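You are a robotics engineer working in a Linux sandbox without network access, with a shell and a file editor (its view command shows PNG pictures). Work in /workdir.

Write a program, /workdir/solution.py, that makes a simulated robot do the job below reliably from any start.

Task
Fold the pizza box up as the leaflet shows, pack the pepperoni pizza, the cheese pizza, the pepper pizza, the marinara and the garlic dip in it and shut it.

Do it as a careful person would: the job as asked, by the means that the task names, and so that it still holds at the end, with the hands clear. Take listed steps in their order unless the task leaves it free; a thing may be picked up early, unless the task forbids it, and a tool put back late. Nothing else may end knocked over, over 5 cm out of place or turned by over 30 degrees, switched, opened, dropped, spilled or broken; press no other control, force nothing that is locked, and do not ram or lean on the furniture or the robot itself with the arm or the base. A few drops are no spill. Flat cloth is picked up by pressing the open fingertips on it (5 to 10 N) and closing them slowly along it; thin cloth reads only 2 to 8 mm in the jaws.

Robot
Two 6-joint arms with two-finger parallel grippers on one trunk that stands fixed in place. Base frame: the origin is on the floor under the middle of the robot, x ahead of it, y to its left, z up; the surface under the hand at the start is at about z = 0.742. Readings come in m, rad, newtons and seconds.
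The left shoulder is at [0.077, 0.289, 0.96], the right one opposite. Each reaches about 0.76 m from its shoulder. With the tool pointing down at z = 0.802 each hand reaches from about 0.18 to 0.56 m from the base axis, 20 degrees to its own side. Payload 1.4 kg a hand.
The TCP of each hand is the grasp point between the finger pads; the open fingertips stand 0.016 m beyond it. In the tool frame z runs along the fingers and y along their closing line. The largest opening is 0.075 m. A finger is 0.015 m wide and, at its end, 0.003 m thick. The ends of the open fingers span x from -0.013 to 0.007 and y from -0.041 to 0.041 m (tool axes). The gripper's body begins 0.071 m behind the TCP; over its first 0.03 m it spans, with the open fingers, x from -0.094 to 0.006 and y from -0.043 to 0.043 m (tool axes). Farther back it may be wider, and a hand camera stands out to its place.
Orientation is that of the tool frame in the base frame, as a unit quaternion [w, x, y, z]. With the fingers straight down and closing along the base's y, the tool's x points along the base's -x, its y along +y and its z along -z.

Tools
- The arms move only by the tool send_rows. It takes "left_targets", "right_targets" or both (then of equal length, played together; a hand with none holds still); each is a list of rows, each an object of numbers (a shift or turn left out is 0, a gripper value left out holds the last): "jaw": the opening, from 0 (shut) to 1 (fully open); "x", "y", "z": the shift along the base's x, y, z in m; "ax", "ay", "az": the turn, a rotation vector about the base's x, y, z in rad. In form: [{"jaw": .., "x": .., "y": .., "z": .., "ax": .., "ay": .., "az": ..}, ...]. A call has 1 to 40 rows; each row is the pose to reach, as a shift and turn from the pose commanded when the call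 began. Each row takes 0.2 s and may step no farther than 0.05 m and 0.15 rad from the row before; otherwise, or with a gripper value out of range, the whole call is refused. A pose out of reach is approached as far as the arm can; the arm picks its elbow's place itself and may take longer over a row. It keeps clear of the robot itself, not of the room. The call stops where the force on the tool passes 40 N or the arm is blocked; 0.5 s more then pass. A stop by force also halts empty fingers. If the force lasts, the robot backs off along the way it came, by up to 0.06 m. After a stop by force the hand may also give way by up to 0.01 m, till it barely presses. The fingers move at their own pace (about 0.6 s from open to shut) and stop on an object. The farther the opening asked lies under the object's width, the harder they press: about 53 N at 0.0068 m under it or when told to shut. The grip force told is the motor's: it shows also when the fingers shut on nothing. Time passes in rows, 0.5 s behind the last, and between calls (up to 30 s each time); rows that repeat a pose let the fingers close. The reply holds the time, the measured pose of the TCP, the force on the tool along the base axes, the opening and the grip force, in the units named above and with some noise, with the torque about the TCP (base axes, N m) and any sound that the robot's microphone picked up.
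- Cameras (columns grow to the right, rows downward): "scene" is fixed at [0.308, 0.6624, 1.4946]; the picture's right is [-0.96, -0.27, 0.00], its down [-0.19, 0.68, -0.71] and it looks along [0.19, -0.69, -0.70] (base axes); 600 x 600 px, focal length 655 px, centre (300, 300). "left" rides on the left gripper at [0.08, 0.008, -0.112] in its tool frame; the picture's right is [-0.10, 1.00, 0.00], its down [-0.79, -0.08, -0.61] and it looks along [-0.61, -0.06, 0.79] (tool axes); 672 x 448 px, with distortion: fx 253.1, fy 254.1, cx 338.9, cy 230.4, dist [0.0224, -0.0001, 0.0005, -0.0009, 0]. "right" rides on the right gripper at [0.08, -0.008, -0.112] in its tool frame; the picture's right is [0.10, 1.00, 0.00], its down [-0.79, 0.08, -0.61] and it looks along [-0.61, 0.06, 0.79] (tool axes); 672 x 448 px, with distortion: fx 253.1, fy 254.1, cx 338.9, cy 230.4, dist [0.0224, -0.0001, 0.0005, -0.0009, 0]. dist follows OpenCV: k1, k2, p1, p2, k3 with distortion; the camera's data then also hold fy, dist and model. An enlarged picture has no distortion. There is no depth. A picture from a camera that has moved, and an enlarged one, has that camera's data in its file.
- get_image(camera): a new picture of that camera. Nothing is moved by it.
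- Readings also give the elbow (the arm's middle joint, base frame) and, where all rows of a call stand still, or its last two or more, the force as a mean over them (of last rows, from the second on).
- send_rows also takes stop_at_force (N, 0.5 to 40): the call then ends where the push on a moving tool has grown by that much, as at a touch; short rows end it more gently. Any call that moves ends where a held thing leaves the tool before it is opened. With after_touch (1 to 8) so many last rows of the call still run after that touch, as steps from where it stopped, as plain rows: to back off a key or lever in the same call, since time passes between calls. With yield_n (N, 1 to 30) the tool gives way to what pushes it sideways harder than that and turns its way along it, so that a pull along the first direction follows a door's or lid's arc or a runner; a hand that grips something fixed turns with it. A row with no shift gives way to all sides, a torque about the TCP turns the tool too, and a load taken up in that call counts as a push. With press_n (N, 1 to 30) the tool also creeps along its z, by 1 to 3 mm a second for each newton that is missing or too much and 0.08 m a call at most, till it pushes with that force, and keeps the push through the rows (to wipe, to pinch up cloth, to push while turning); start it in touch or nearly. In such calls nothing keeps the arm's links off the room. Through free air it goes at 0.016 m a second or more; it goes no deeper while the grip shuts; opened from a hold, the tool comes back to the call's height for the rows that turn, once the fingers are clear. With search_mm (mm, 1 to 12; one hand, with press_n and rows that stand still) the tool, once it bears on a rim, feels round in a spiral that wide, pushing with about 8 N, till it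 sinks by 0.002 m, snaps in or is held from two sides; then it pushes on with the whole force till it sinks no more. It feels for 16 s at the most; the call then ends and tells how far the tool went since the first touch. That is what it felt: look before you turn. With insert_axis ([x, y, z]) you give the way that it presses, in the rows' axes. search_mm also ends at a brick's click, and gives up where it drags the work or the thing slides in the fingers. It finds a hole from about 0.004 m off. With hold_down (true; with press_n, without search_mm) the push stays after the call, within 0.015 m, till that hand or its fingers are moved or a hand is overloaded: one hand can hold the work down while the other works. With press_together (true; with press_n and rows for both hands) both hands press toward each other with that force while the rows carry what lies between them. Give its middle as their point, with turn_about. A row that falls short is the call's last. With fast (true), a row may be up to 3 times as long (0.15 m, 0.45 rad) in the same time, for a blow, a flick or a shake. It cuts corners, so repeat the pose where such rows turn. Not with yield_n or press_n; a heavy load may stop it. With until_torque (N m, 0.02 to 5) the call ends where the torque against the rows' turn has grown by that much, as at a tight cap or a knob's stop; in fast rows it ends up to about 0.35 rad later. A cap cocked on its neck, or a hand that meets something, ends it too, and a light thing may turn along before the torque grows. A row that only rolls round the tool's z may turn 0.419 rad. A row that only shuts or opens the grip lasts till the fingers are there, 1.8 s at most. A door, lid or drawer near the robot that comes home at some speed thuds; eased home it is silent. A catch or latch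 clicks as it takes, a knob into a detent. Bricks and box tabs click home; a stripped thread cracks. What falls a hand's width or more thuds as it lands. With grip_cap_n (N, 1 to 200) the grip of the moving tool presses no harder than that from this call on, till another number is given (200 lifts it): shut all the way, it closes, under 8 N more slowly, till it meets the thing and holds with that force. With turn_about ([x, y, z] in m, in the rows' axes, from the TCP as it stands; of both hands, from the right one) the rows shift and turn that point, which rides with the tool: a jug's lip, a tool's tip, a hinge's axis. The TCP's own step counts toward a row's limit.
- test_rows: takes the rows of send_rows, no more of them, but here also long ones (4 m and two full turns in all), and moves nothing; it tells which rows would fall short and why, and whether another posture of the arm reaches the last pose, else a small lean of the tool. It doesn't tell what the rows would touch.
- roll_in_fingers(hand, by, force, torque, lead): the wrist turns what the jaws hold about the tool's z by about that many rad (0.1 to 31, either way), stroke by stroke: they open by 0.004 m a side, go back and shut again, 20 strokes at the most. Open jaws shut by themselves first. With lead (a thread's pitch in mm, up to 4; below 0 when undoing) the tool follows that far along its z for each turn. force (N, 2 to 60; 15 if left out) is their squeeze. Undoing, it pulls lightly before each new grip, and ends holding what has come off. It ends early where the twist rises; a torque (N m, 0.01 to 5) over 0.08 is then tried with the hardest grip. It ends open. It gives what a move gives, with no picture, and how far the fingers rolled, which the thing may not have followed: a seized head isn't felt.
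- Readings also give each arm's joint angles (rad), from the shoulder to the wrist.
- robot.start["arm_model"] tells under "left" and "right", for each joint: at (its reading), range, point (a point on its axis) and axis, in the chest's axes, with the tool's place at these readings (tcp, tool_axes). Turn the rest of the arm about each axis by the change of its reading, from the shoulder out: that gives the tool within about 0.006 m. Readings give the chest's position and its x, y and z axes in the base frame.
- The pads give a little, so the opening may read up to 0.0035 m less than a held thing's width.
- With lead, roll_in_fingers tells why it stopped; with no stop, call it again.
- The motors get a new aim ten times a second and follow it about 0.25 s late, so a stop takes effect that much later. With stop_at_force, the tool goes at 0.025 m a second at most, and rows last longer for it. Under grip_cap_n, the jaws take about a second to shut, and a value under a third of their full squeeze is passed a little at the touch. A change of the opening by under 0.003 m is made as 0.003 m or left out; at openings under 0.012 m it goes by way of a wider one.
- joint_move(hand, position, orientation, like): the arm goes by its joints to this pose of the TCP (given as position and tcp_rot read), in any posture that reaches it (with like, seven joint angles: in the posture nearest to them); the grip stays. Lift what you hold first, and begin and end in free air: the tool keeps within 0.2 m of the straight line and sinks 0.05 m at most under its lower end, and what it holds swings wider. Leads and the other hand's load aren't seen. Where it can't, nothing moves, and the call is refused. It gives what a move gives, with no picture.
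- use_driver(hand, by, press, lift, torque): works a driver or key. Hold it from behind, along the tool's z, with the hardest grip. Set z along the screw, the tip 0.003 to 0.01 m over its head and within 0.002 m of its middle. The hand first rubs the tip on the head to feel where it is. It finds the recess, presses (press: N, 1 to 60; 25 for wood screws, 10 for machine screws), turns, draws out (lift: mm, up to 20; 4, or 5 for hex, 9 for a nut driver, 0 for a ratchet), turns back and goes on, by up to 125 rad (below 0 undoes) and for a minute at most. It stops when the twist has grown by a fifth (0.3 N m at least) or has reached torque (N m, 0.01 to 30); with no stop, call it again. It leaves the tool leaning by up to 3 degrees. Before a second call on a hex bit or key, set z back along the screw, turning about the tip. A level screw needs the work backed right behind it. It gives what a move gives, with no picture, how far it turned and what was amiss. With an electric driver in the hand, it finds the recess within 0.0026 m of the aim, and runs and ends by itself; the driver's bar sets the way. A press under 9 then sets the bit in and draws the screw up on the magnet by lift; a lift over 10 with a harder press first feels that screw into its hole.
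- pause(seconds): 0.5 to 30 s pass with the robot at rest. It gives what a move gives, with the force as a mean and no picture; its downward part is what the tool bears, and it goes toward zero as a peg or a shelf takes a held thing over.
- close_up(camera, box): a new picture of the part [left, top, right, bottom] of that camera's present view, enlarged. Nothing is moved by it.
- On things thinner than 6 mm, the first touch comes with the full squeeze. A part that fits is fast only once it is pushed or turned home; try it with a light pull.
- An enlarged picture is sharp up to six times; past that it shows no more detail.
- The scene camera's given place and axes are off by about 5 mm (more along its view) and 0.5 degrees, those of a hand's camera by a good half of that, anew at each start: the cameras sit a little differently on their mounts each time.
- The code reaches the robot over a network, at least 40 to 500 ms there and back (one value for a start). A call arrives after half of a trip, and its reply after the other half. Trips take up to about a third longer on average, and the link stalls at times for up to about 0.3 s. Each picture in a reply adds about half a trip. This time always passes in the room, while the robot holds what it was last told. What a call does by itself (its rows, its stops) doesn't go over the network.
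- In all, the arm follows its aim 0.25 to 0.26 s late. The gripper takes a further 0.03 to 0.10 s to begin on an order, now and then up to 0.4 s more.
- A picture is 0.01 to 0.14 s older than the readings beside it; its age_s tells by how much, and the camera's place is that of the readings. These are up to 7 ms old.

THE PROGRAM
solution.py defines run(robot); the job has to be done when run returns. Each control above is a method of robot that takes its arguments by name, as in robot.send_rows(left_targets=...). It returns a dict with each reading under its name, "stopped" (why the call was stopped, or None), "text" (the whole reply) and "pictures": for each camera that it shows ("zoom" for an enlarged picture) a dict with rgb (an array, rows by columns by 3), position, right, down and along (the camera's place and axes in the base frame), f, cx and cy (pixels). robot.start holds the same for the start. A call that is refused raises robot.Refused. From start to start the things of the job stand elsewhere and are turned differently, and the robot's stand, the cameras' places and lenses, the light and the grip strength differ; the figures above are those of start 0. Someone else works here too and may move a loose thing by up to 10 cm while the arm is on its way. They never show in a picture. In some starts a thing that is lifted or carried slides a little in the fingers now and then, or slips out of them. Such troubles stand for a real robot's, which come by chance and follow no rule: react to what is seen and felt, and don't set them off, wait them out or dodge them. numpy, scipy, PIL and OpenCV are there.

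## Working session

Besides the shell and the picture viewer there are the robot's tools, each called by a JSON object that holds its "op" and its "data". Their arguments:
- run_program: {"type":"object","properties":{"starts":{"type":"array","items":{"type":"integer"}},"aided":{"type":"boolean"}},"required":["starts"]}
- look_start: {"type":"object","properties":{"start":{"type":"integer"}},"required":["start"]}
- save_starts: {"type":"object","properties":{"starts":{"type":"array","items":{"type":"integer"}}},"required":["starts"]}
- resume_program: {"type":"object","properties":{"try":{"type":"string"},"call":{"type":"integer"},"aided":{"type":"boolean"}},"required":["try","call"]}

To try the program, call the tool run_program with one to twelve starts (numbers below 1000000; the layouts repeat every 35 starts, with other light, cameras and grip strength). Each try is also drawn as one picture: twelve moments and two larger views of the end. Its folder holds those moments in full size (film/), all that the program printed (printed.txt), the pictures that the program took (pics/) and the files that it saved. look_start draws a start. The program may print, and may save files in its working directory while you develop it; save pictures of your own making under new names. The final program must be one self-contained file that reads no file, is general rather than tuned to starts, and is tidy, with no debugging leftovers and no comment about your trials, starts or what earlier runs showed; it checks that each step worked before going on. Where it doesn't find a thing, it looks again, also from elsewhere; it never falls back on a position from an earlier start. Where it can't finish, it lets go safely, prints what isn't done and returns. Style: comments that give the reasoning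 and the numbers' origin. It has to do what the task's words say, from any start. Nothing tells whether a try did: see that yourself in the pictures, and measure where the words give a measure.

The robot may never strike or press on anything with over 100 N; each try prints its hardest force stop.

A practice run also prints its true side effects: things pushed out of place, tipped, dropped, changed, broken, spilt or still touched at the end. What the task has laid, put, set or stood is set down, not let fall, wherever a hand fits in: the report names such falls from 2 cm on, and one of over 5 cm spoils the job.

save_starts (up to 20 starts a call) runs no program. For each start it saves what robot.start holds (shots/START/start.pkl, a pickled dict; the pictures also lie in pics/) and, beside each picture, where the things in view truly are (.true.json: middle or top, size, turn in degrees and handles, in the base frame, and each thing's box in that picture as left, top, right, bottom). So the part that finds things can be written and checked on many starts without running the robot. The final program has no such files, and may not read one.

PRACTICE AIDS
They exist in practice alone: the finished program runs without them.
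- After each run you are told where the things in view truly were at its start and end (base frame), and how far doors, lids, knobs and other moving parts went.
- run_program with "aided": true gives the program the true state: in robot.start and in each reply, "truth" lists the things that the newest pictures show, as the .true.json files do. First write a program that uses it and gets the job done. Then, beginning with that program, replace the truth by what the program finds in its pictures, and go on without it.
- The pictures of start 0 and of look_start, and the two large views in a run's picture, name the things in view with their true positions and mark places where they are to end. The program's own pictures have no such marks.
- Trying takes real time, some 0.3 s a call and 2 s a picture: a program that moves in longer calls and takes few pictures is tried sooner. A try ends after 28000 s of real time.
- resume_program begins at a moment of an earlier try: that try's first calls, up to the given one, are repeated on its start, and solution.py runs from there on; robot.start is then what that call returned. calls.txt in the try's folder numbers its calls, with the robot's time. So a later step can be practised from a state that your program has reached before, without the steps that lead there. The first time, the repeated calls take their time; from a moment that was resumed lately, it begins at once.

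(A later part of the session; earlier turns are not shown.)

```bash
cd /workdir && cat src/01_geom.py src/02_box.py src/03_arm.py
```

```text
import contextlib
import itertools
import re
from collections import namedtuple
from functools import lru_cache, partial

import cv2
import numpy as np
from scipy.ndimage import map_coordinates
from scipy.spatial import ConvexHull, cKDTree
from scipy.spatial.transform import Rotation

# Lengths are in millimetres and angles in degrees throughout, except for joint angles and
# rotation vectors (rad). Poses are 4 x 4 matrices. Only the calls to the robot use metres.

HANDS = ("left", "right")


def turn(vector):
    return Rotation.from_rotvec(vector).as_matrix()


def rotvec(matrix):
    return Rotation.from_matrix(matrix).as_rotvec()


def rx(degrees):
    return turn([np.radians(degrees), 0, 0])


def ry(degrees):
    return turn([0, np.radians(degrees), 0])


def rz(degrees):
    return turn([0, 0, np.radians(degrees)])


def sin(degrees):
    return np.sin(np.radians(degrees))


def cos(degrees):
    return np.cos(np.radians(degrees))


def unit(vector):
    vector = np.asarray(vector, float)
    return vector / np.maximum(np.linalg.norm(vector, axis=-1, keepdims=True), 1e-9)


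def pose(position=(0, 0, 0), rotation=np.eye(3)):
    matrix = np.eye(4)
    matrix[:3, :3], matrix[:3, 3] = rotation, position
    return matrix


def inverse(matrix):
    return pose(-matrix[:3, 3] @ matrix[:3, :3], matrix[:3, :3].T)


def apply(matrix, points):
    return np.asarray(points, float) @ matrix[:3, :3].T + matrix[:3, 3]


def about(point, vector):
    """The turn by a rotation vector about an axis through a point."""
    rotation = turn(vector)
    return pose(point - rotation @ point, rotation)


def between(first, last, share):
    swing = rotvec(last[:3, :3] @ first[:3, :3].T)
    return pose(first[:3, 3] + share * (last[:3, 3] - first[:3, 3]), turn(share * swing) @ first[:3, :3])


def read_pose(reading, hand):
    w, x, y, z = reading[hand + "_tcp_rot"]
    return pose(1000 * np.array(reading[hand + "_position"]), Rotation.from_quat([x, y, z, w]).as_matrix())


# ---------------------------------------------------------------------------------------------
# The box. Its frame lies in the middle of the base, half way through the card, with x toward
# the lid and y to the left. The outlines are those of the flat blank, measured from above.
# ---------------------------------------------------------------------------------------------

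CARD = 3.0
HALF_X, HALF_Y = 76.5, 91.5    # the creases round the base
WALL = 49.5                    # from a wall's crease to its upper edge
EAR_X = 73.5                   # the ears' creases


def mirrored(half):
    return half + [(x, -y) for x, y in reversed(half)]


def blank_panels():
    """name: (parent, a point of the crease, the crease's axis, convex outline)."""
    panels = {
        "base": (None, (0, 0), (0, 0), mirrored([(76.5, 91.5), (-76.5, 91.5)])),
        "front": ("base", (-76.5, 0), (0, 1), mirrored([(-76.5, 93.2), (-125.8, 93.2)])),
        "top": ("front", (-125.8, 0), (0, 1), mirrored([(-125.8, 89), (-132.5, 89)])),
        "inner": ("top", (-132.5, 0), (0, 1), mirrored([(-132.5, 89), (-179.3, 86)])),
        "back": ("base", (76.5, 0), (0, -1), mirrored([(126, 92), (76.5, 92)])),
        "lid": ("back", (126, 0), (0, -1), mirrored([(270, 88), (126, 88)])),
        "lip": ("lid", (270, 0), (0, -1), mirrored([(313, 70.5), (270, 83.3)])),
    }
    for side, s in (("left", 1), ("right", -1)):
        ear = [(73.5, 95.3), (132, 95.3), (132, 129.2), (112, 139.2), (73.5, 139.2)]
        flap = [(134, 88), (136, 96.5), (141, 104), (149.5, 111.7), (163, 120.6), (179, 128.7),
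                (248.5, 128.7), (265.5, 88)]
        panels[side] = ("base", (0, s * 91.5), (s, 0),
                        [(75, s * 91.5), (75, s * 141.2), (-75, s * 141.2), (-75, s * 91.5)])
        panels[side + " back ear"] = (side, (73.5, 0), (0, -1), [(x, s * y) for x, y in ear])
        panels[side + " front ear"] = (side, (-73.5, 0), (0, 1), [(-x, s * y) for x, y in ear])
        panels[side + " flap"] = ("lid", (0, s * 86.7), (s, 0), [(x, s * y) for x, y in flap])
    return panels


PANELS = blank_panels()
CREASES = [name for name in PANELS if name != "base"]


@lru_cache(2000)
def hinged(name, angle):
    _, point, axis, _ = PANELS[name]
    return about(np.r_[point, 0.0], np.radians(angle) * np.r_[axis, 0.0])


def panel_poses(angles):
    """For each panel, the motion that takes it from the flat blank to the folded box."""
    poses = {"base": np.eye(4)}
    for name in CREASES:
        poses[name] = poses[PANELS[name][0]] @ hinged(name, angles[name])
    return poses


def sides_of(outline):
    """Start, end and outward normal of each side of a convex outline."""
    start = np.array(outline, float)
    end = np.roll(start, -1, 0)
    normal = unit((end - start)[:, ::-1] * [1, -1])
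    normal *= np.sign(np.sum(normal * (start - start.mean(0)), 1))[:, None]
    return start, end, normal


PANEL_SIDES = {name: sides_of(panel[3]) for name, panel in PANELS.items()}


def outside(name, points):
    """How far points of the blank's plane lie outside a panel (below 0 inside it)."""
    start, _, normal = PANEL_SIDES[name]
    return (points[..., :2] @ normal.T - np.sum(start * normal, 1)).max(-1)


def blank_edges(spacing=4.0):
    """Points along the blank's edges: their panel, place, outward normal, and whether they lie on a crease.

    Creases count as edges round the two panels that end up on top of the box.
    """
    found = []
    for number, name in enumerate(PANELS):
        sides = list(zip(*PANEL_SIDES[name]))
        for s in (1, -1) * (name == "base"):    # the slots for the tabs
            start, end, normal = sides_of([(-72, s * 32), (-67.3, s * 32), (-67.3, s * 69), (-72, s * 69)])
            sides += zip(start, end, -normal)
        for start, end, normal in sides:
            count = max(1, int(np.linalg.norm(end - start) / spacing))
            for share in (np.arange(count) + 0.5) / count:
                point = start + share * (end - start)
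                creased = any(outside(other, point + 0.5 * normal) < 0 for other in PANELS if other != name)
                if name == "inner" and normal[0] < -0.9 and 33 < abs(point[1]) < 68:
                    point = point + 3 * normal    # the tabs
                if not creased or name in ("top", "lid"):
                    found.append((number, np.r_[point + creased * (normal * (1, 0)), 0], np.r_[normal, 0], creased))
    return [np.array(column) for column in zip(*found)]


EDGE_PANEL, EDGE_POINT, EDGE_NORMAL, EDGE_CREASED = blank_edges()


def carries(crease, panel):
    return panel is not None and (panel == crease or carries(crease, PANELS[panel][0]))


CARRIES = np.array([[carries(crease, panel) for panel in PANELS] for crease in PANELS])

def carried_edges(*creases):
    """Which edge points move with any of these creases."""
    return CARRIES[[list(PANELS).index(name) for name in creases]].any(0)[EDGE_PANEL]


@lru_cache(None)
def crease_frame(name, along=0.0):
    """A frame of the flat blank on a crease, by its panel's middle: x along it, y into the panel."""
    _, point, axis, outline = PANELS[name]
    x = np.r_[axis, 0.0]
    ends = np.array(outline) @ axis
    return pose(np.r_[point, 0] + x * (along + (ends.min() + ends.max()) / 2), np.c_[x, np.cross((0, 0, 1), x), (0, 0, 1)])


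@lru_cache(None)
def width_of(name):
    """From a panel's crease to its far edge."""
    outline = np.array(PANELS[name][3])
    return apply(inverse(crease_frame(name)), np.c_[outline, np.zeros(len(outline))])[:, 1].max()


# ---------------------------------------------------------------------------------------------
# The arms: a turning base, three parallel hinges, and two wrist joints whose axes meet.
# ---------------------------------------------------------------------------------------------

TIP = np.array([1.0, 0.0, 16.0])    # the middle of the fingertips' ends, in the tool frame


class Chain:
    """One arm's kinematics, from the robot's own description."""

    def __init__(self, start, hand):
        model = start["arm_model"][hand]
        real = [i for i, axis in enumerate(model["axis"]) if any(axis)]
        chest = pose(1000 * np.array(start["chest position"]), np.array(start["chest axes"]).T)
        self.limits = np.array(model["range"])[real]
        self.points = apply(chest, 1000 * np.array(model["point"])[real])
        self.axes = unit(np.array(model["axis"])[real] @ chest[:3, :3].T)
        self.tool = chest @ pose(1000 * np.array(model["tcp"]), turn(rotvec(np.array(model["tool_axes"]).T)))
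        # With all joints at zero the arm stands straight up and its axes lie along the base's.
        self.tool, self.points, axes = self.forward(-np.array(model["at"])[real])
        self.axes, self.tool[:3, :3] = axes.round(), self.tool[:3, :3].round()
        self.wrist = apply(inverse(self.tool), [self.points[5, 0], self.points[0, 1], self.points[5, 2]])

    def forward(self, joints):
        """The tool's pose, and a point and the direction of each joint's axis."""
        moved, points, axes = np.eye(4), [], []
        for point, axis, rotation in zip(self.points, self.axes, turn(self.axes * joints[:, None])):
            points.append(apply(moved, point))
            axes.append(moved[:3, :3] @ axis)
            moved = moved @ pose(point - rotation @ point, rotation)
        return moved @ self.tool, np.array(points), np.array(axes)

    def solve(self, tool):
        """Joint angles for a tool pose, elbow up. Beyond its reach the elbow comes out bent backward."""
        wrist = apply(tool, self.wrist) - self.points[0]
        bearing = np.arctan2(wrist[1], wrist[0])
        rotation = turn([0, 0, -bearing]) @ tool[:3, :3] @ self.tool[:3, :3].T
        pointing = rotation @ self.tool[:3, 2]
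        pitch = np.arctan2(pointing[0], pointing[2]) % (2 * np.pi)
        swing = np.arccos(np.clip(pointing @ self.tool[:3, 2], -1, 1))
        rest = turn(-swing * self.axes[4]) @ turn([0, -pitch, 0]) @ rotation
        # In the arm's plane, as complex numbers: the real part is up, the imaginary part outward.
        places = (self.points - self.points[0]) @ [1j, 0, 1]
        upper, fore = places[2] - places[1], places[3] - places[2]
        goal = wrist[2] + 1j * np.hypot(*wrist[:2]) - (places[5] - places[3]) * np.exp(1j * pitch) - places[1]
        stretch = (abs(goal) ** 2 - abs(upper) ** 2 - abs(fore) ** 2) / (2 * abs(upper * fore))
        elbow = (np.arccos(max(stretch, -1)) if stretch < 1 else -np.arccosh(stretch)) - np.angle(fore / upper)
        shoulder = np.angle(goal / (upper + fore * np.exp(1j * elbow)))
        return np.array([bearing * self.axes[0, 2], shoulder, elbow, pitch - shoulder - elbow, swing,
                         np.arctan2(rest[0, 2], rest[0, 0])])

    def within(self, joints):
        low, high = self.limits.T + [[0.01], [-0.01]]
        low[2] = np.radians(20)
        return np.clip(joints, low, high)

    def room(self, joints):
        """Degrees left before a joint's end, or half the mm left before the elbow is straight (at 14 degrees)."""
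        bend = joints[2] - np.radians(14)
        return min(np.degrees(min((joints - self.limits[:, 0]).min(), (self.limits[:, 1] - joints).min())), 32 * bend * abs(bend))
```

```bash
cd /workdir && cat src/04_solids.py src/05_view.py src/06_belief.py
```

```text
# ---------------------------------------------------------------------------------------------
# Convex solids, to tell what a camera can see and what a hand would meet.
# ---------------------------------------------------------------------------------------------

def solid(corners):
    """The planes (n, d) of the corners' hull: n . x + d < 0 inside."""
    return np.unique(ConvexHull(corners).equations.round(5), axis=0)


def lofted(*layers):
    """Corners in the tool frame, from layers (height over the fingertips, x from, to, y from, to)."""
    return np.array([(x, y, TIP[2] - h) for h, x0, x1, y0, y1 in layers for x in (x0, x1) for y in (y0, y1)])


# The gripper as measured in pictures from the side. A finger is a triangular plate: its edge on
# the camera's side is straight, the other slants at 45 degrees.
FINGER_PARTS = [lofted((0, -4.5, 6.5, 0, 2.2), (28, -32, 7, 0, 6.8)),
                lofted((28, -32, 7, 0, 6.8), (55, -62, 7, 1, 18.5)),
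                lofted((55, -62, 7, 1, 18.5), (66, -94, 7, 2, 23.5), (83, -94, 7, 2, 23.5))]
HAND_PARTS = [lofted((77, -94, 7, -43, 43), (105, -94, 7, -43, 43)),
              lofted((105, -72, -16, -28, 28), (210, -72, -16, -28, 28)),
              lofted((133, -16, 75, -12, 12), (143, -16, 75, -12, 12)),
              lofted((123, 72, 100, -20, 20), (153, 72, 100, -20, 20))]
FINGER_SOLIDS = {s: [solid(part * [1, s, 1]) for part in FINGER_PARTS] for s in (1, -1)}
HAND_SOLIDS = [solid(part) for part in HAND_PARTS]
PANEL_SOLIDS = [solid([(x, y, z) for x, y in panel[3] for z in (-CARD / 2, CARD / 2)]) for panel in PANELS.values()]


def wireframe(parts, spacing=14):
    """Points along the edges of eight-cornered parts."""
    return np.unique(np.vstack([np.linspace(part[i], part[i | bit], 2 + int(np.linalg.norm(part[i] - part[i | bit]) / spacing))
                                for part in parts for i in range(8) for bit in (1, 2, 4)]).round(2), axis=0)


FINGER_POINTS, HAND_POINTS = wireframe(FINGER_PARTS), wireframe(HAND_PARTS, 25)


def hand_points(gap):
    finger = FINGER_POINTS + (0, gap / 2, 0)
    return np.r_[finger, finger * (1, -1, 1), HAND_POINTS]


def block(low, high):
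    return np.c_[np.r_[np.eye(3), -np.eye(3)], np.r_[-np.asarray(high, float), low]]


def hand_solids(tool, gap, with_camera=True):
    """(pose, planes) of a gripper's parts."""
    parts = [(tool @ pose((0, s * gap / 2, 0)), planes) for s in (1, -1) for planes in FINGER_SOLIDS[s]]
    return parts + [(tool, planes) for planes in HAND_SOLIDS[:4 if with_camera else 2]]


def link_solids(points, axes):
    """(pose, planes) of square beams round an arm's links and its wrist motor."""
    wrist = points[5] + axes[5] * ((points[4] - points[5]) @ axes[5])
    parts = []
    for first, last, across in ((points[1], points[2], axes[1]), (points[2], points[3], axes[1]),
                                (points[3], wrist, axes[1]), (wrist, wrist + 60 * unit(points[4] - wrist), axes[1])):
        along = unit(last - first)
        frame = pose(first, np.c_[along, across, np.cross(along, across)])
        parts.append((frame, block((-40, -42, -42), (np.linalg.norm(last - first) + 40, 42, 42))))
    return parts


def hides(frame, planes, eye, points, margin):
    """Which of the lines from the eye to the points pass through a solid grown by a margin."""
    normals = planes[:, :3] @ frame[:3, :3].T
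    gap = (eye - frame[:3, 3]) @ normals.T + planes[:, 3] - margin
    rate = (points - eye) @ normals.T
    crossing = -gap / np.where(np.abs(rate) < 1e-9, 1e-9, rate)
    enter = np.where(rate <= -1e-9, crossing, 0).max(1, initial=0)
    leave = np.where(rate > -1e-9, crossing, 1).min(1, initial=1)
    return enter < leave

def distance_to(solids):
    """A function that tells how near any of its points comes to any of the (pose, planes)."""
    planes = np.vstack([planes @ inverse(frame) for frame, planes in solids])
    firsts = np.cumsum([0] + [len(planes) for _, planes in solids[:-1]])
    return lambda points: np.maximum.reduceat(points @ planes[:, :3].T + planes[:, 3], firsts, axis=1).min()



# ---------------------------------------------------------------------------------------------
# Pictures.
# ---------------------------------------------------------------------------------------------

class View:
    """A picture with its lens, its stated pose and its edges."""

    NORMAL_WEIGHT = 20.0    # a radian between two edges counts as so many pixels

    def __init__(self, camera, picture):
        self.camera = camera
        self.rgb = np.asarray(picture["rgb"])
        self.size = np.array(self.rgb.shape[1::-1])
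        self.focal = np.array([picture["f"], picture.get("fy", picture["f"])])
        self.centre = np.array([picture["cx"], picture["cy"]]) - 0.5
        self.distortion = picture.get("dist", [0] * 5)
        axes = np.c_[picture["right"], picture["down"], picture["along"]]
        self.stated = pose(1000 * np.array(picture["position"]), turn(rotvec(axes)))
        self.find_edges()

    def project(self, points):
        """Pixels of points in the camera's frame."""
        flat = points[..., :2] / np.maximum(points[..., 2:], 1)
        radius2 = np.minimum(np.sum(flat ** 2, -1, keepdims=True), 4)
        k1, k2, p1, p2, _ = self.distortion
        skew = np.array([p2, p1])
        bent = flat * (1 + k1 * radius2 + k2 * radius2 ** 2 + 2 * (flat @ skew)[..., None]) + radius2 * skew
        return bent * self.focal + self.centre

    def within(self, pixels, margin=3):
        return np.all((pixels > margin) & (pixels < self.size - 1 - margin), -1)

    def find_edges(self):
        """Edges with normals that point off the card.

        The darkest colour channel, less the excess of green, is high on white card and low on
        the table, on the card's brown cut faces and on anything coloured.
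        """
        image = cv2.GaussianBlur(self.rgb.astype(np.float32), (0, 0), 0.8)
        green = np.maximum(image[..., 1] - (image[..., 0] + image[..., 2]) / 2, 0)
        white = np.log(np.maximum(image.min(2) - green, 0) + 60)
        gx, gy = cv2.Sobel(white, -1, 1, 0) / 8, cv2.Sobel(white, -1, 0, 1) / 8
        rows, columns = np.nonzero(cv2.Canny(np.int16(gx * 1e4), np.int16(gy * 1e4), 120, 240, L2gradient=True))
        normals = -unit(np.c_[gx[rows, columns], gy[rows, columns]])
        pixels = np.c_[columns, rows].astype(float)
        before, peak, after = (map_coordinates(np.hypot(gx, gy), (pixels + k * normals).T[::-1], order=1,
                                               mode="nearest") for k in (-1, 0, 1))
        offset = 0.5 * (before - after) / np.minimum(before - 2 * peak + after, -1e-6)
        edges = np.c_[pixels + normals * np.clip(offset, -0.7, 0.7)[:, None], self.NORMAL_WEIGHT * normals]
        # Shading on card stays under this slope. Stronger edges are filed a second time, far from the rest.
        strong = edges[peak > 0.06]
        self.tree = cKDTree(np.r_[np.c_[edges, np.zeros(len(edges))], np.c_[strong, np.full(len(strong), 1000)]])

    def nearest(self, pixels, normals, strong, reach):
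        """Distance across to the nearest edge of like direction and strength, and whether one is in reach."""
        kind = np.broadcast_to(np.c_[self.NORMAL_WEIGHT * normals, 1000 * strong], (*pixels.shape[:-1], 3))
        distance, index = self.tree.query(np.concatenate([pixels, kind], -1), distance_upper_bound=reach)
        found = np.isfinite(distance)
        across = np.sum((self.tree.data[np.where(found, index, 0), :2] - pixels) * normals, -1)
        return np.where(found, across, 0), found

    def fingertip(self, guess):
        """The top of the dark finger that rises to about this pixel, or None."""
        half, zoom = 22, 4
        patch = cv2.getRectSubPix(self.rgb.max(2), (2 * half + 1, 2 * half + 1), tuple(map(float, guess)))
        patch = cv2.resize(patch, None, fx=zoom, fy=zoom, interpolation=cv2.INTER_CUBIC)
        dark, light = np.percentile(patch[-zoom * 3:], 10), np.percentile(patch[:zoom * half], 40)
        _, labels = cv2.connectedComponents(np.uint8(patch < (dark + light) / 2))
        rows, columns = np.nonzero(labels == labels[-1, np.argmin(patch[-1])])
        if light < dark + 40 or rows.min() < zoom:
            return None
        top = np.array([columns[rows < rows.min() + 1.5 * zoom].mean() + 0.5, rows.min()])
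        return guess + top / zoom - 0.5 - half


# ---------------------------------------------------------------------------------------------
# One Kalman filter for the box's pose, its crease angles, and the errors of arms and cameras.
# The box itself is the calibration target: every picture of it also tells where that hand is.
# ---------------------------------------------------------------------------------------------

def small_motion(values):
    """The pose for a shift (mm) and a rotation vector (degrees)."""
    return pose(values[:3], turn(np.radians(values[3:])))


def twists(frame):
    """(velocity at the origin, spin) for a mm along, and a degree about, each axis of a frame."""
    axes = frame[:3, :3].T
    return np.r_[np.c_[axes, np.zeros((3, 3))], hinge_twists(frame[:3, 3], axes)]


def hinge_twists(points, axes):
    return np.radians(np.c_[np.cross(points, axes), axes])


class Belief:
    # Standard deviations (mm, degrees) before anything has been seen, after the robot's data.
    # "play" is what the model leaves out; it is drawn anew for each picture.
    ARM_SPREAD = {"joints": [1.2, 1.2, 1.2, 3, 2, 2], "foot": [8, 4, 3, 0.8, 0.8, 0.1],
                  "mount": [3, 3, 3, 0.3, 0.3, 0.3], "play": [0.5, 0.5, 0.5, 0.2, 0.2, 0.2]}
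    # Creases in a row are sought together, over these angles.
    ROWS = [("front", "top", "inner"), ("back", "lid")]
    RANGES = {"front": range(0, 97, 6), "top": (3, 35, 82), "inner": range(0, 131, 8),
              "back": range(0, 91, 6), "lid": range(-9, 100, 3)}
    WRIST_SAG = 0.0075    # degrees that the wrist's hinge gives per mm of the hand's overhang

    def __init__(self, start, chains):
        self.chains, self.reading = chains, start
        self.locked = set()    # the creases that the front wall's tabs hold fast
        spread = {"box": [15, 15, 8, 0.01, 0.01, 3], "scene": [5, 5, 10, 0.5, 0.5, 0.5]}
        spread.update({name: [0.01] for name in CREASES})
        spread.update({(hand, name): values for hand in HANDS for name, values in self.ARM_SPREAD.items()})
        ends = np.cumsum([len(values) for values in spread.values()])
        self.part = {name: np.arange(end - len(values), end) for (name, values), end in zip(spread.items(), ends)}
        self.state = np.zeros(ends[-1])
        self.covariance = np.diag(np.concatenate(list(spread.values())) ** 2.0)

    def __getitem__(self, name):
        values = self.state[self.part[name]]
        return values if len(values) > 1 else values[0]

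    def spread(self, name):
        return np.sqrt(self.covariance[self.part[name], self.part[name]]).squeeze()

    def loosen(self, name, spread):
        self.covariance[self.part[name], self.part[name]] += np.square(spread)

    def assume(self, name, value, spread):
        """Forget what was known about a part of the state."""
        self.state[self.part[name]] = value
        self.covariance[self.part[name]] = self.covariance[:, self.part[name]] = 0
        self.loosen(name, spread)

    def vague(self):
        return [name for name in CREASES if self.spread(name) > 8]

    def box_may_slide(self, distance):
        self.loosen("box", [distance, distance, 0, 0, 0, distance / 2])

    @property
    def box(self):
        x, y, z, roll, pitch, yaw = self["box"]
        return pose((x, y, z), turn(np.radians([roll, pitch, 0])) @ rz(yaw))

    def put_box(self, place):
        self.state[self.part["box"][[0, 1, 5]]] = *place[:2, 3], np.degrees(rotvec(place[:3, :3])[2])

    @property
    def angles(self):
        return {name: self[name] for name in CREASES}

    def panels(self, changes):
        """Each panel's pose, were some crease angles or the box's pose different."""
        box = changes.get("box", self.box)
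        return {name: box @ frame for name, frame in panel_poses({**self.angles, **changes}).items()}

    def edges(self, changes):
        """The points of the blank's edges, were some crease angles or the box's pose different."""
        frames = np.array(list(self.panels(changes).values()))[EDGE_PANEL]
        return np.einsum("nij,nj->ni", frames[:, :3, :3], EDGE_POINT) + frames[:, :3, 3]

    def joints(self, hand):
        return self.chains[hand].solve(read_pose(self.reading, hand))    # finer than their own readings

    def gap(self, hand):
        return 1000 * self.reading[hand + "_finger_gap"]

    def offsets(self, hand, joints):
        """By how much the joints truly stand beyond their readings."""
        offsets = self[hand, "joints"]
        offsets[3] += self.WRIST_SAG * (74 + 56 * np.sin(joints[4])) * np.sin(joints[1:4].sum())
        return np.radians(offsets)

    def foot(self, hand):
        """The motion that takes an arm's base from its stated pose to its true one."""
        point = self.chains[hand].points[0]
        return pose(point) @ small_motion(self[hand, "foot"]) @ pose(-point)

    def tool_at(self, hand, joints):
        """The tool's true pose at these joint readings."""
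        return self.foot(hand) @ self.chains[hand].forward(joints + self.offsets(hand, joints))[0]

    def joints_for(self, hand, tool):
        joints = self.chains[hand].solve(inverse(self.foot(hand)) @ tool)
        return joints - self.offsets(hand, joints - self.offsets(hand, joints))

    def tool(self, hand):
        return self.tool_at(hand, self.joints(hand))

    def camera(self, view):
        """The true pose of a view's camera, and its twist for each entry of the state."""
        slopes, hand = np.zeros((len(self.state), 6)), view.camera
        if hand == "scene":
            slopes[self.part["scene"]] = twists(view.stated)
            return view.stated @ small_motion(self["scene"]), slopes
        tool = self.tool(hand) @ small_motion(self[hand, "play"])
        camera = tool @ self.mount(view)
        _, points, axes = self.chains[hand].forward(self.joints(hand))
        for name, rows in (("joints", hinge_twists(points, axes)), ("foot", twists(pose(points[0]))),
                           ("mount", twists(camera)), ("play", twists(tool))):
            slopes[self.part[hand, name]] = rows
        return camera, slopes

    def mount(self, view):
        return inverse(read_pose(self.reading, view.camera)) @ view.stated @ small_motion(self[view.camera, "mount"])

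    def measure(self, slopes, errors, spread):
        gain = self.covariance @ slopes.T @ np.linalg.inv(slopes @ self.covariance @ slopes.T
                                                          + spread ** 2 * np.eye(len(errors)))
        self.state = self.state + gain @ errors
        self.covariance = self.covariance - gain @ slopes @ self.covariance

    def see_fingertips(self, view):
        """Find a hand camera's mount from its own fingertips. Tells whether they were seen."""
        apex = self.gap(view.camera) / 2 + 1.7    # half a fingertip's thickness outside the gap
        tips = apply(inverse(self.mount(view)), [(6, apex, 15.5), (6, -apex, 15.5)])
        expected = view.project(tips)
        seen = [view.fingertip(pixel) for pixel in expected]
        if any(pixel is None for pixel in seen):
            return False
        slopes, errors = np.zeros((4, len(self.state))), (seen - expected).ravel()
        slopes[:, self.part[view.camera, "mount"]] = np.transpose(
            [(view.project(apply(small_motion(-0.1 * step), tips)) - expected).ravel() / 0.1 for step in np.eye(6)])
        if errors @ np.linalg.solve(slopes @ self.covariance @ slopes.T + 0.25 * np.eye(4), errors) > 20:
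            return False
        self.measure(slopes, errors, 0.5)
        return True

    def arm_solids(self, hand, joints=None):
        joints = self.joints(hand) if joints is None else joints
        links = link_solids(*self.chains[hand].forward(joints)[1:])
        return hand_solids(self.tool_at(hand, joints), self.gap(hand)) + links

    def robot_solids(self, camera):
        """The parts of the robot that may hide things from a camera."""
        solids = [(np.eye(4), block((-200, -400, 745), (145, 400, 865)))]
        for hand in HANDS:
            solids += hand_solids(self.tool(hand), self.gap(hand), False) if hand == camera else self.arm_solids(hand)
        return solids

    def outline(self, view, index, solids=None):
        """These points of the cut edges as a view should show them; with solids, only the visible ones."""
        camera, slopes = self.camera(view)
        eye, to_camera = camera[:3, 3], inverse(camera)
        frames = np.array(list(self.panels({}).values()))
        frame = frames[EDGE_PANEL[index]]
        points = np.einsum("nij,nj->ni", frame[:, :3, :3], EDGE_POINT[index]) + frame[:, :3, 3]
        outward = np.einsum("nij,nj->ni", frame[:, :3, :3], EDGE_NORMAL[index])
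        facing = np.sum(unit(eye - points) * frame[:, :3, 2], 1)
        face = frame[:, :3, 2] * np.sign(facing)[:, None]
        points = points + face * CARD / 2    # the rim of the face that is turned to the camera
        local = apply(to_camera, points)
        pixels = view.project(local)
        along = view.project(apply(to_camera, points + np.cross(face, outward))) - pixels
        normals = unit(along[:, ::-1] * [-1, 1])
        # Where the brown cut face shows, the edge is strong. Where it doesn't, card before card has no edge.
        cut = np.sum((view.project(apply(to_camera, points - face * CARD)) - pixels) * normals, 1) * ~EDGE_CREASED[index]
        keep = np.ones(len(index), bool)
        if solids is not None:
            creased, slot = EDGE_CREASED[index], EDGE_PANEL[index] == 0
            keep = (local[:, 2] > 25) & view.within(pixels) & ~(slot & (self["top"] > 60))
            # Outer faces that look sideways are as dark as the table.
            keep &= np.where(facing < 0, (face[:, 2] > 0.5) | (cut > 1.2), ~creased)
            ends = points + 0.3 * face + 0.3 * outward
            for blocker, planes in solids:
                keep[keep] = ~hides(blocker, planes, eye, ends[keep], 3)
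            bare = (cut < 0.5) & ~slot    # the table shows through the base's slots
            ends[bare] = 2 * (points + 3 * outward)[bare] - eye
            for blocker, planes in zip(frames, PANEL_SOLIDS):
                keep[keep] = ~hides(blocker, planes, eye, ends[keep], 0)
        return Outline(index[keep], points[keep], local[keep], pixels[keep], normals[keep], cut[keep] > 1.2,
                       np.minimum(np.linalg.norm(along[keep], axis=1), 1), camera, slopes, frames)

    def edge_slopes(self, view, line):
        """Pixels that each edge point moves across its edge, per unit of each entry of the state."""
        gradient = np.transpose([np.sum((view.project(line.local + 0.1 * step) - line.pixels) * line.normals, 1) / 0.1
                                 for step in np.eye(3)]) @ line.camera[:3, :3].T
        wrench = np.c_[gradient, np.cross(line.points, gradient)]
        slopes = -wrench @ line.slopes.T
        slopes[:, self.part["box"]] = wrench @ twists(pose(self["box"][:3])).T
        for number, (name, (_, point, axis, _)) in enumerate(PANELS.items()):
            if name != "base":
                frame = line.frames[number]
                twist = hinge_twists(apply(frame, [(*point, 0)]), [frame[:3, :3] @ (*axis, 0)])
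                slopes[:, self.part[name]] = wrench @ twist.T * CARRIES[number, EDGE_PANEL[line.index]][:, None]
        return slopes

    def support(self, view, line, blur=1.5):
        """For each edge point, from 0 to 1, how well the picture bears it out."""
        across, found = view.nearest(line.pixels, line.normals, line.strong, 2 * blur + 4)
        return found * np.exp(-0.5 * (across / blur) ** 2)

    def evidence(self, view, line, blur=1.5):
        """Edges that are seen count for a pose, those that are missing count against it."""
        return np.sum(line.weights * (self.support(view, line, blur) - 0.3))

    def sweep(self, view, names, solids):
        """Try creases at all angles, with a mild liking for the expected ones, and keep the best."""
        entries = np.concatenate([self.part[name] for name in names])
        expected, spread = self.state[entries], np.array([self.spread(name) for name in names])
        edges, scores = np.flatnonzero(carried_edges(*names)), {}
        for angles in itertools.product(*(self.RANGES.get(name, range(-39, 150, 3)) for name in names)):
            self.state[entries] = angles
            scores[angles] = (self.evidence(view, self.outline(view, edges, solids), 3)
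                              - 3 * np.log1p(0.5 * np.sum(((angles - expected) / spread) ** 2)))
        self.state[entries] = max(scores, key=scores.get)

    def refine(self, view, edges, prior, stiffness, solids):
        """Draw the state onto the picture's edges, by Gauss-Newton steps that trust ever less."""
        for round_, blur in enumerate((8, 5, 3, 2, 1.5, 1.2, 1.2)):
            line = self.outline(view, edges, solids) if round_ in (0, 3, 5) else self.outline(view, line.index)
            across, found = view.nearest(line.pixels, line.normals, line.strong, 2.5 * blur + 4)
            # Neighbouring points err together, so each counts as if it were 1.5 px off at least.
            weights = line.weights * found / (1 + (across / blur) ** 2) ** 2 / max(blur, 1.5) ** 2
            slopes = self.edge_slopes(view, line)
            information = stiffness + slopes.T @ (slopes * weights[:, None])
            self.state = self.state + np.linalg.solve(
                information, slopes.T @ (weights * across) - stiffness @ (self.state - prior))
        change = self.state - prior
        score = self.evidence(view, self.outline(view, edges, solids)) - 0.5 * change @ stiffness @ change
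        return score, self.state, information

    def fit(self, view, solids):
        """Fit the parts of the box whose shape is known, then seek each vague crease by itself.

        A crease stays vague unless its own edges are plainly seen.
        """
        for hand in HANDS:
            self.assume((hand, "play"), 0, self.ARM_SPREAD["play"])
        prior, stiffness = self.state.copy(), np.linalg.inv(self.covariance)
        vague = self.vague()
        edges = np.flatnonzero(~carried_edges(*vague))
        line = self.outline(view, edges, solids)
        # Edges only draw from nearby, so start from the most promising of many random states too.
        draws = np.random.default_rng(0).standard_normal((600, len(prior))) @ np.linalg.cholesky(self.covariance).T
        for name in vague:
            draws[:, self.part[name]] = 0
        some = slice(None, None, 1 + len(line.index) // 120)
        shifts = draws @ self.edge_slopes(view, line)[some].T
        across, found = view.nearest(line.pixels[some] + shifts[..., None] * line.normals[some], line.normals[some],
                                     line.strong[some], 12)
        promise = (found * np.exp(-0.5 * (across / 5) ** 2)) @ line.weights[some]
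        results = []
        for self.state in [prior, *(prior + draws[np.argsort(-promise)[:3]])]:
            results.append(self.refine(view, edges, prior, stiffness, solids))
        _, self.state, information = max(results, key=lambda result: result[0])
        for name in list(vague):
            row = [other for other in self.row_of(name) if other in vague]
            others = [other for other in vague if other not in row]
            if row[:1] != [name] or any(carries(other, name) for other in others):
                continue
            before = self.state.copy()
            self.sweep(view, row, solids)
            _, _, sharper = self.refine(view, np.flatnonzero(carried_edges(name) | ~carried_edges(*others)), prior, stiffness, solids)
            line = self.outline(view, np.flatnonzero(carried_edges(name)), solids)
            borne = np.bincount(EDGE_PANEL[line.index], line.weights * (self.support(view, line) - 0.45), len(PANELS))
            plain = [other for other, best in zip(PANELS, np.maximum(borne, CARRIES @ borne)) if other in row and best > 2]
            if name in plain:
                vague, information = [other for other in vague if other not in plain], sharper
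            else:
                self.state = before
        spreads = {name: self.spread(name) for name in vague}
        self.covariance = np.linalg.inv(information)
        self.covariance = (self.covariance + self.covariance.T) / 2
        for name, spread in spreads.items():
            self.assume(name, prior[self.part[name]], spread)

    def row_of(self, name):
        return next((row for row in self.ROWS if name in row), (name,))

    def see_box(self, view, least=0.75):
        """Take a picture in if the box can be made to fit it, and tell whether it could.

        The crease of a panel whose edges are missing is doubted and sought anew; failing that,
        the box's place is doubted.
        """
        state, covariance, vague = self.state, self.covariance, self.vague()
        solids, fits = self.robot_solids(view.camera), []
        for slide, share in ((0, least), (12, 0.8)):
            doubted = set()
            for _ in range(3):
                self.state, self.covariance = state.copy(), covariance.copy()
                self.box_may_slide(slide)
                for name in set(CREASES) - self.locked:    # bent creases creep a little
                    self.loosen(name, 10 if name in doubted else 0.7 * (abs(self[name]) > 4))
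                self.fit(view, solids)
                line = self.outline(view, np.flatnonzero(~carried_edges(*set(vague) & set(self.vague()))), solids)
                due, seen = (np.bincount(EDGE_PANEL[line.index], weights, len(PANELS))
                             for weights in (line.weights, line.weights * self.support(view, line)))
                self.share=seen.sum()/max(due.sum(),1);self.doubted=sorted(doubted);tell_fit(self,view)    # DEV
                if seen.sum() > max(share * due.sum(), 15):
                    fits.append((seen.sum() - 0.3 * due.sum() - 2 * len(doubted), self.state, self.covariance))
                lacking = np.maximum(0.5 * due - seen, CARRIES @ (0.5 * due - seen))
                missing = {other for name, lack in zip(CREASES, lacking[1:]) if lack > 2 for other in self.row_of(name)}
                if missing <= doubted | self.locked:
                    break
                doubted |= missing
            if fits:
                break
        _, self.state, self.covariance = max(fits, key=lambda fit: fit[0], default=(0, state, covariance))
        return bool(fits)


Outline = namedtuple("Outline", "index points local pixels normals strong weights camera slopes frames")
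```

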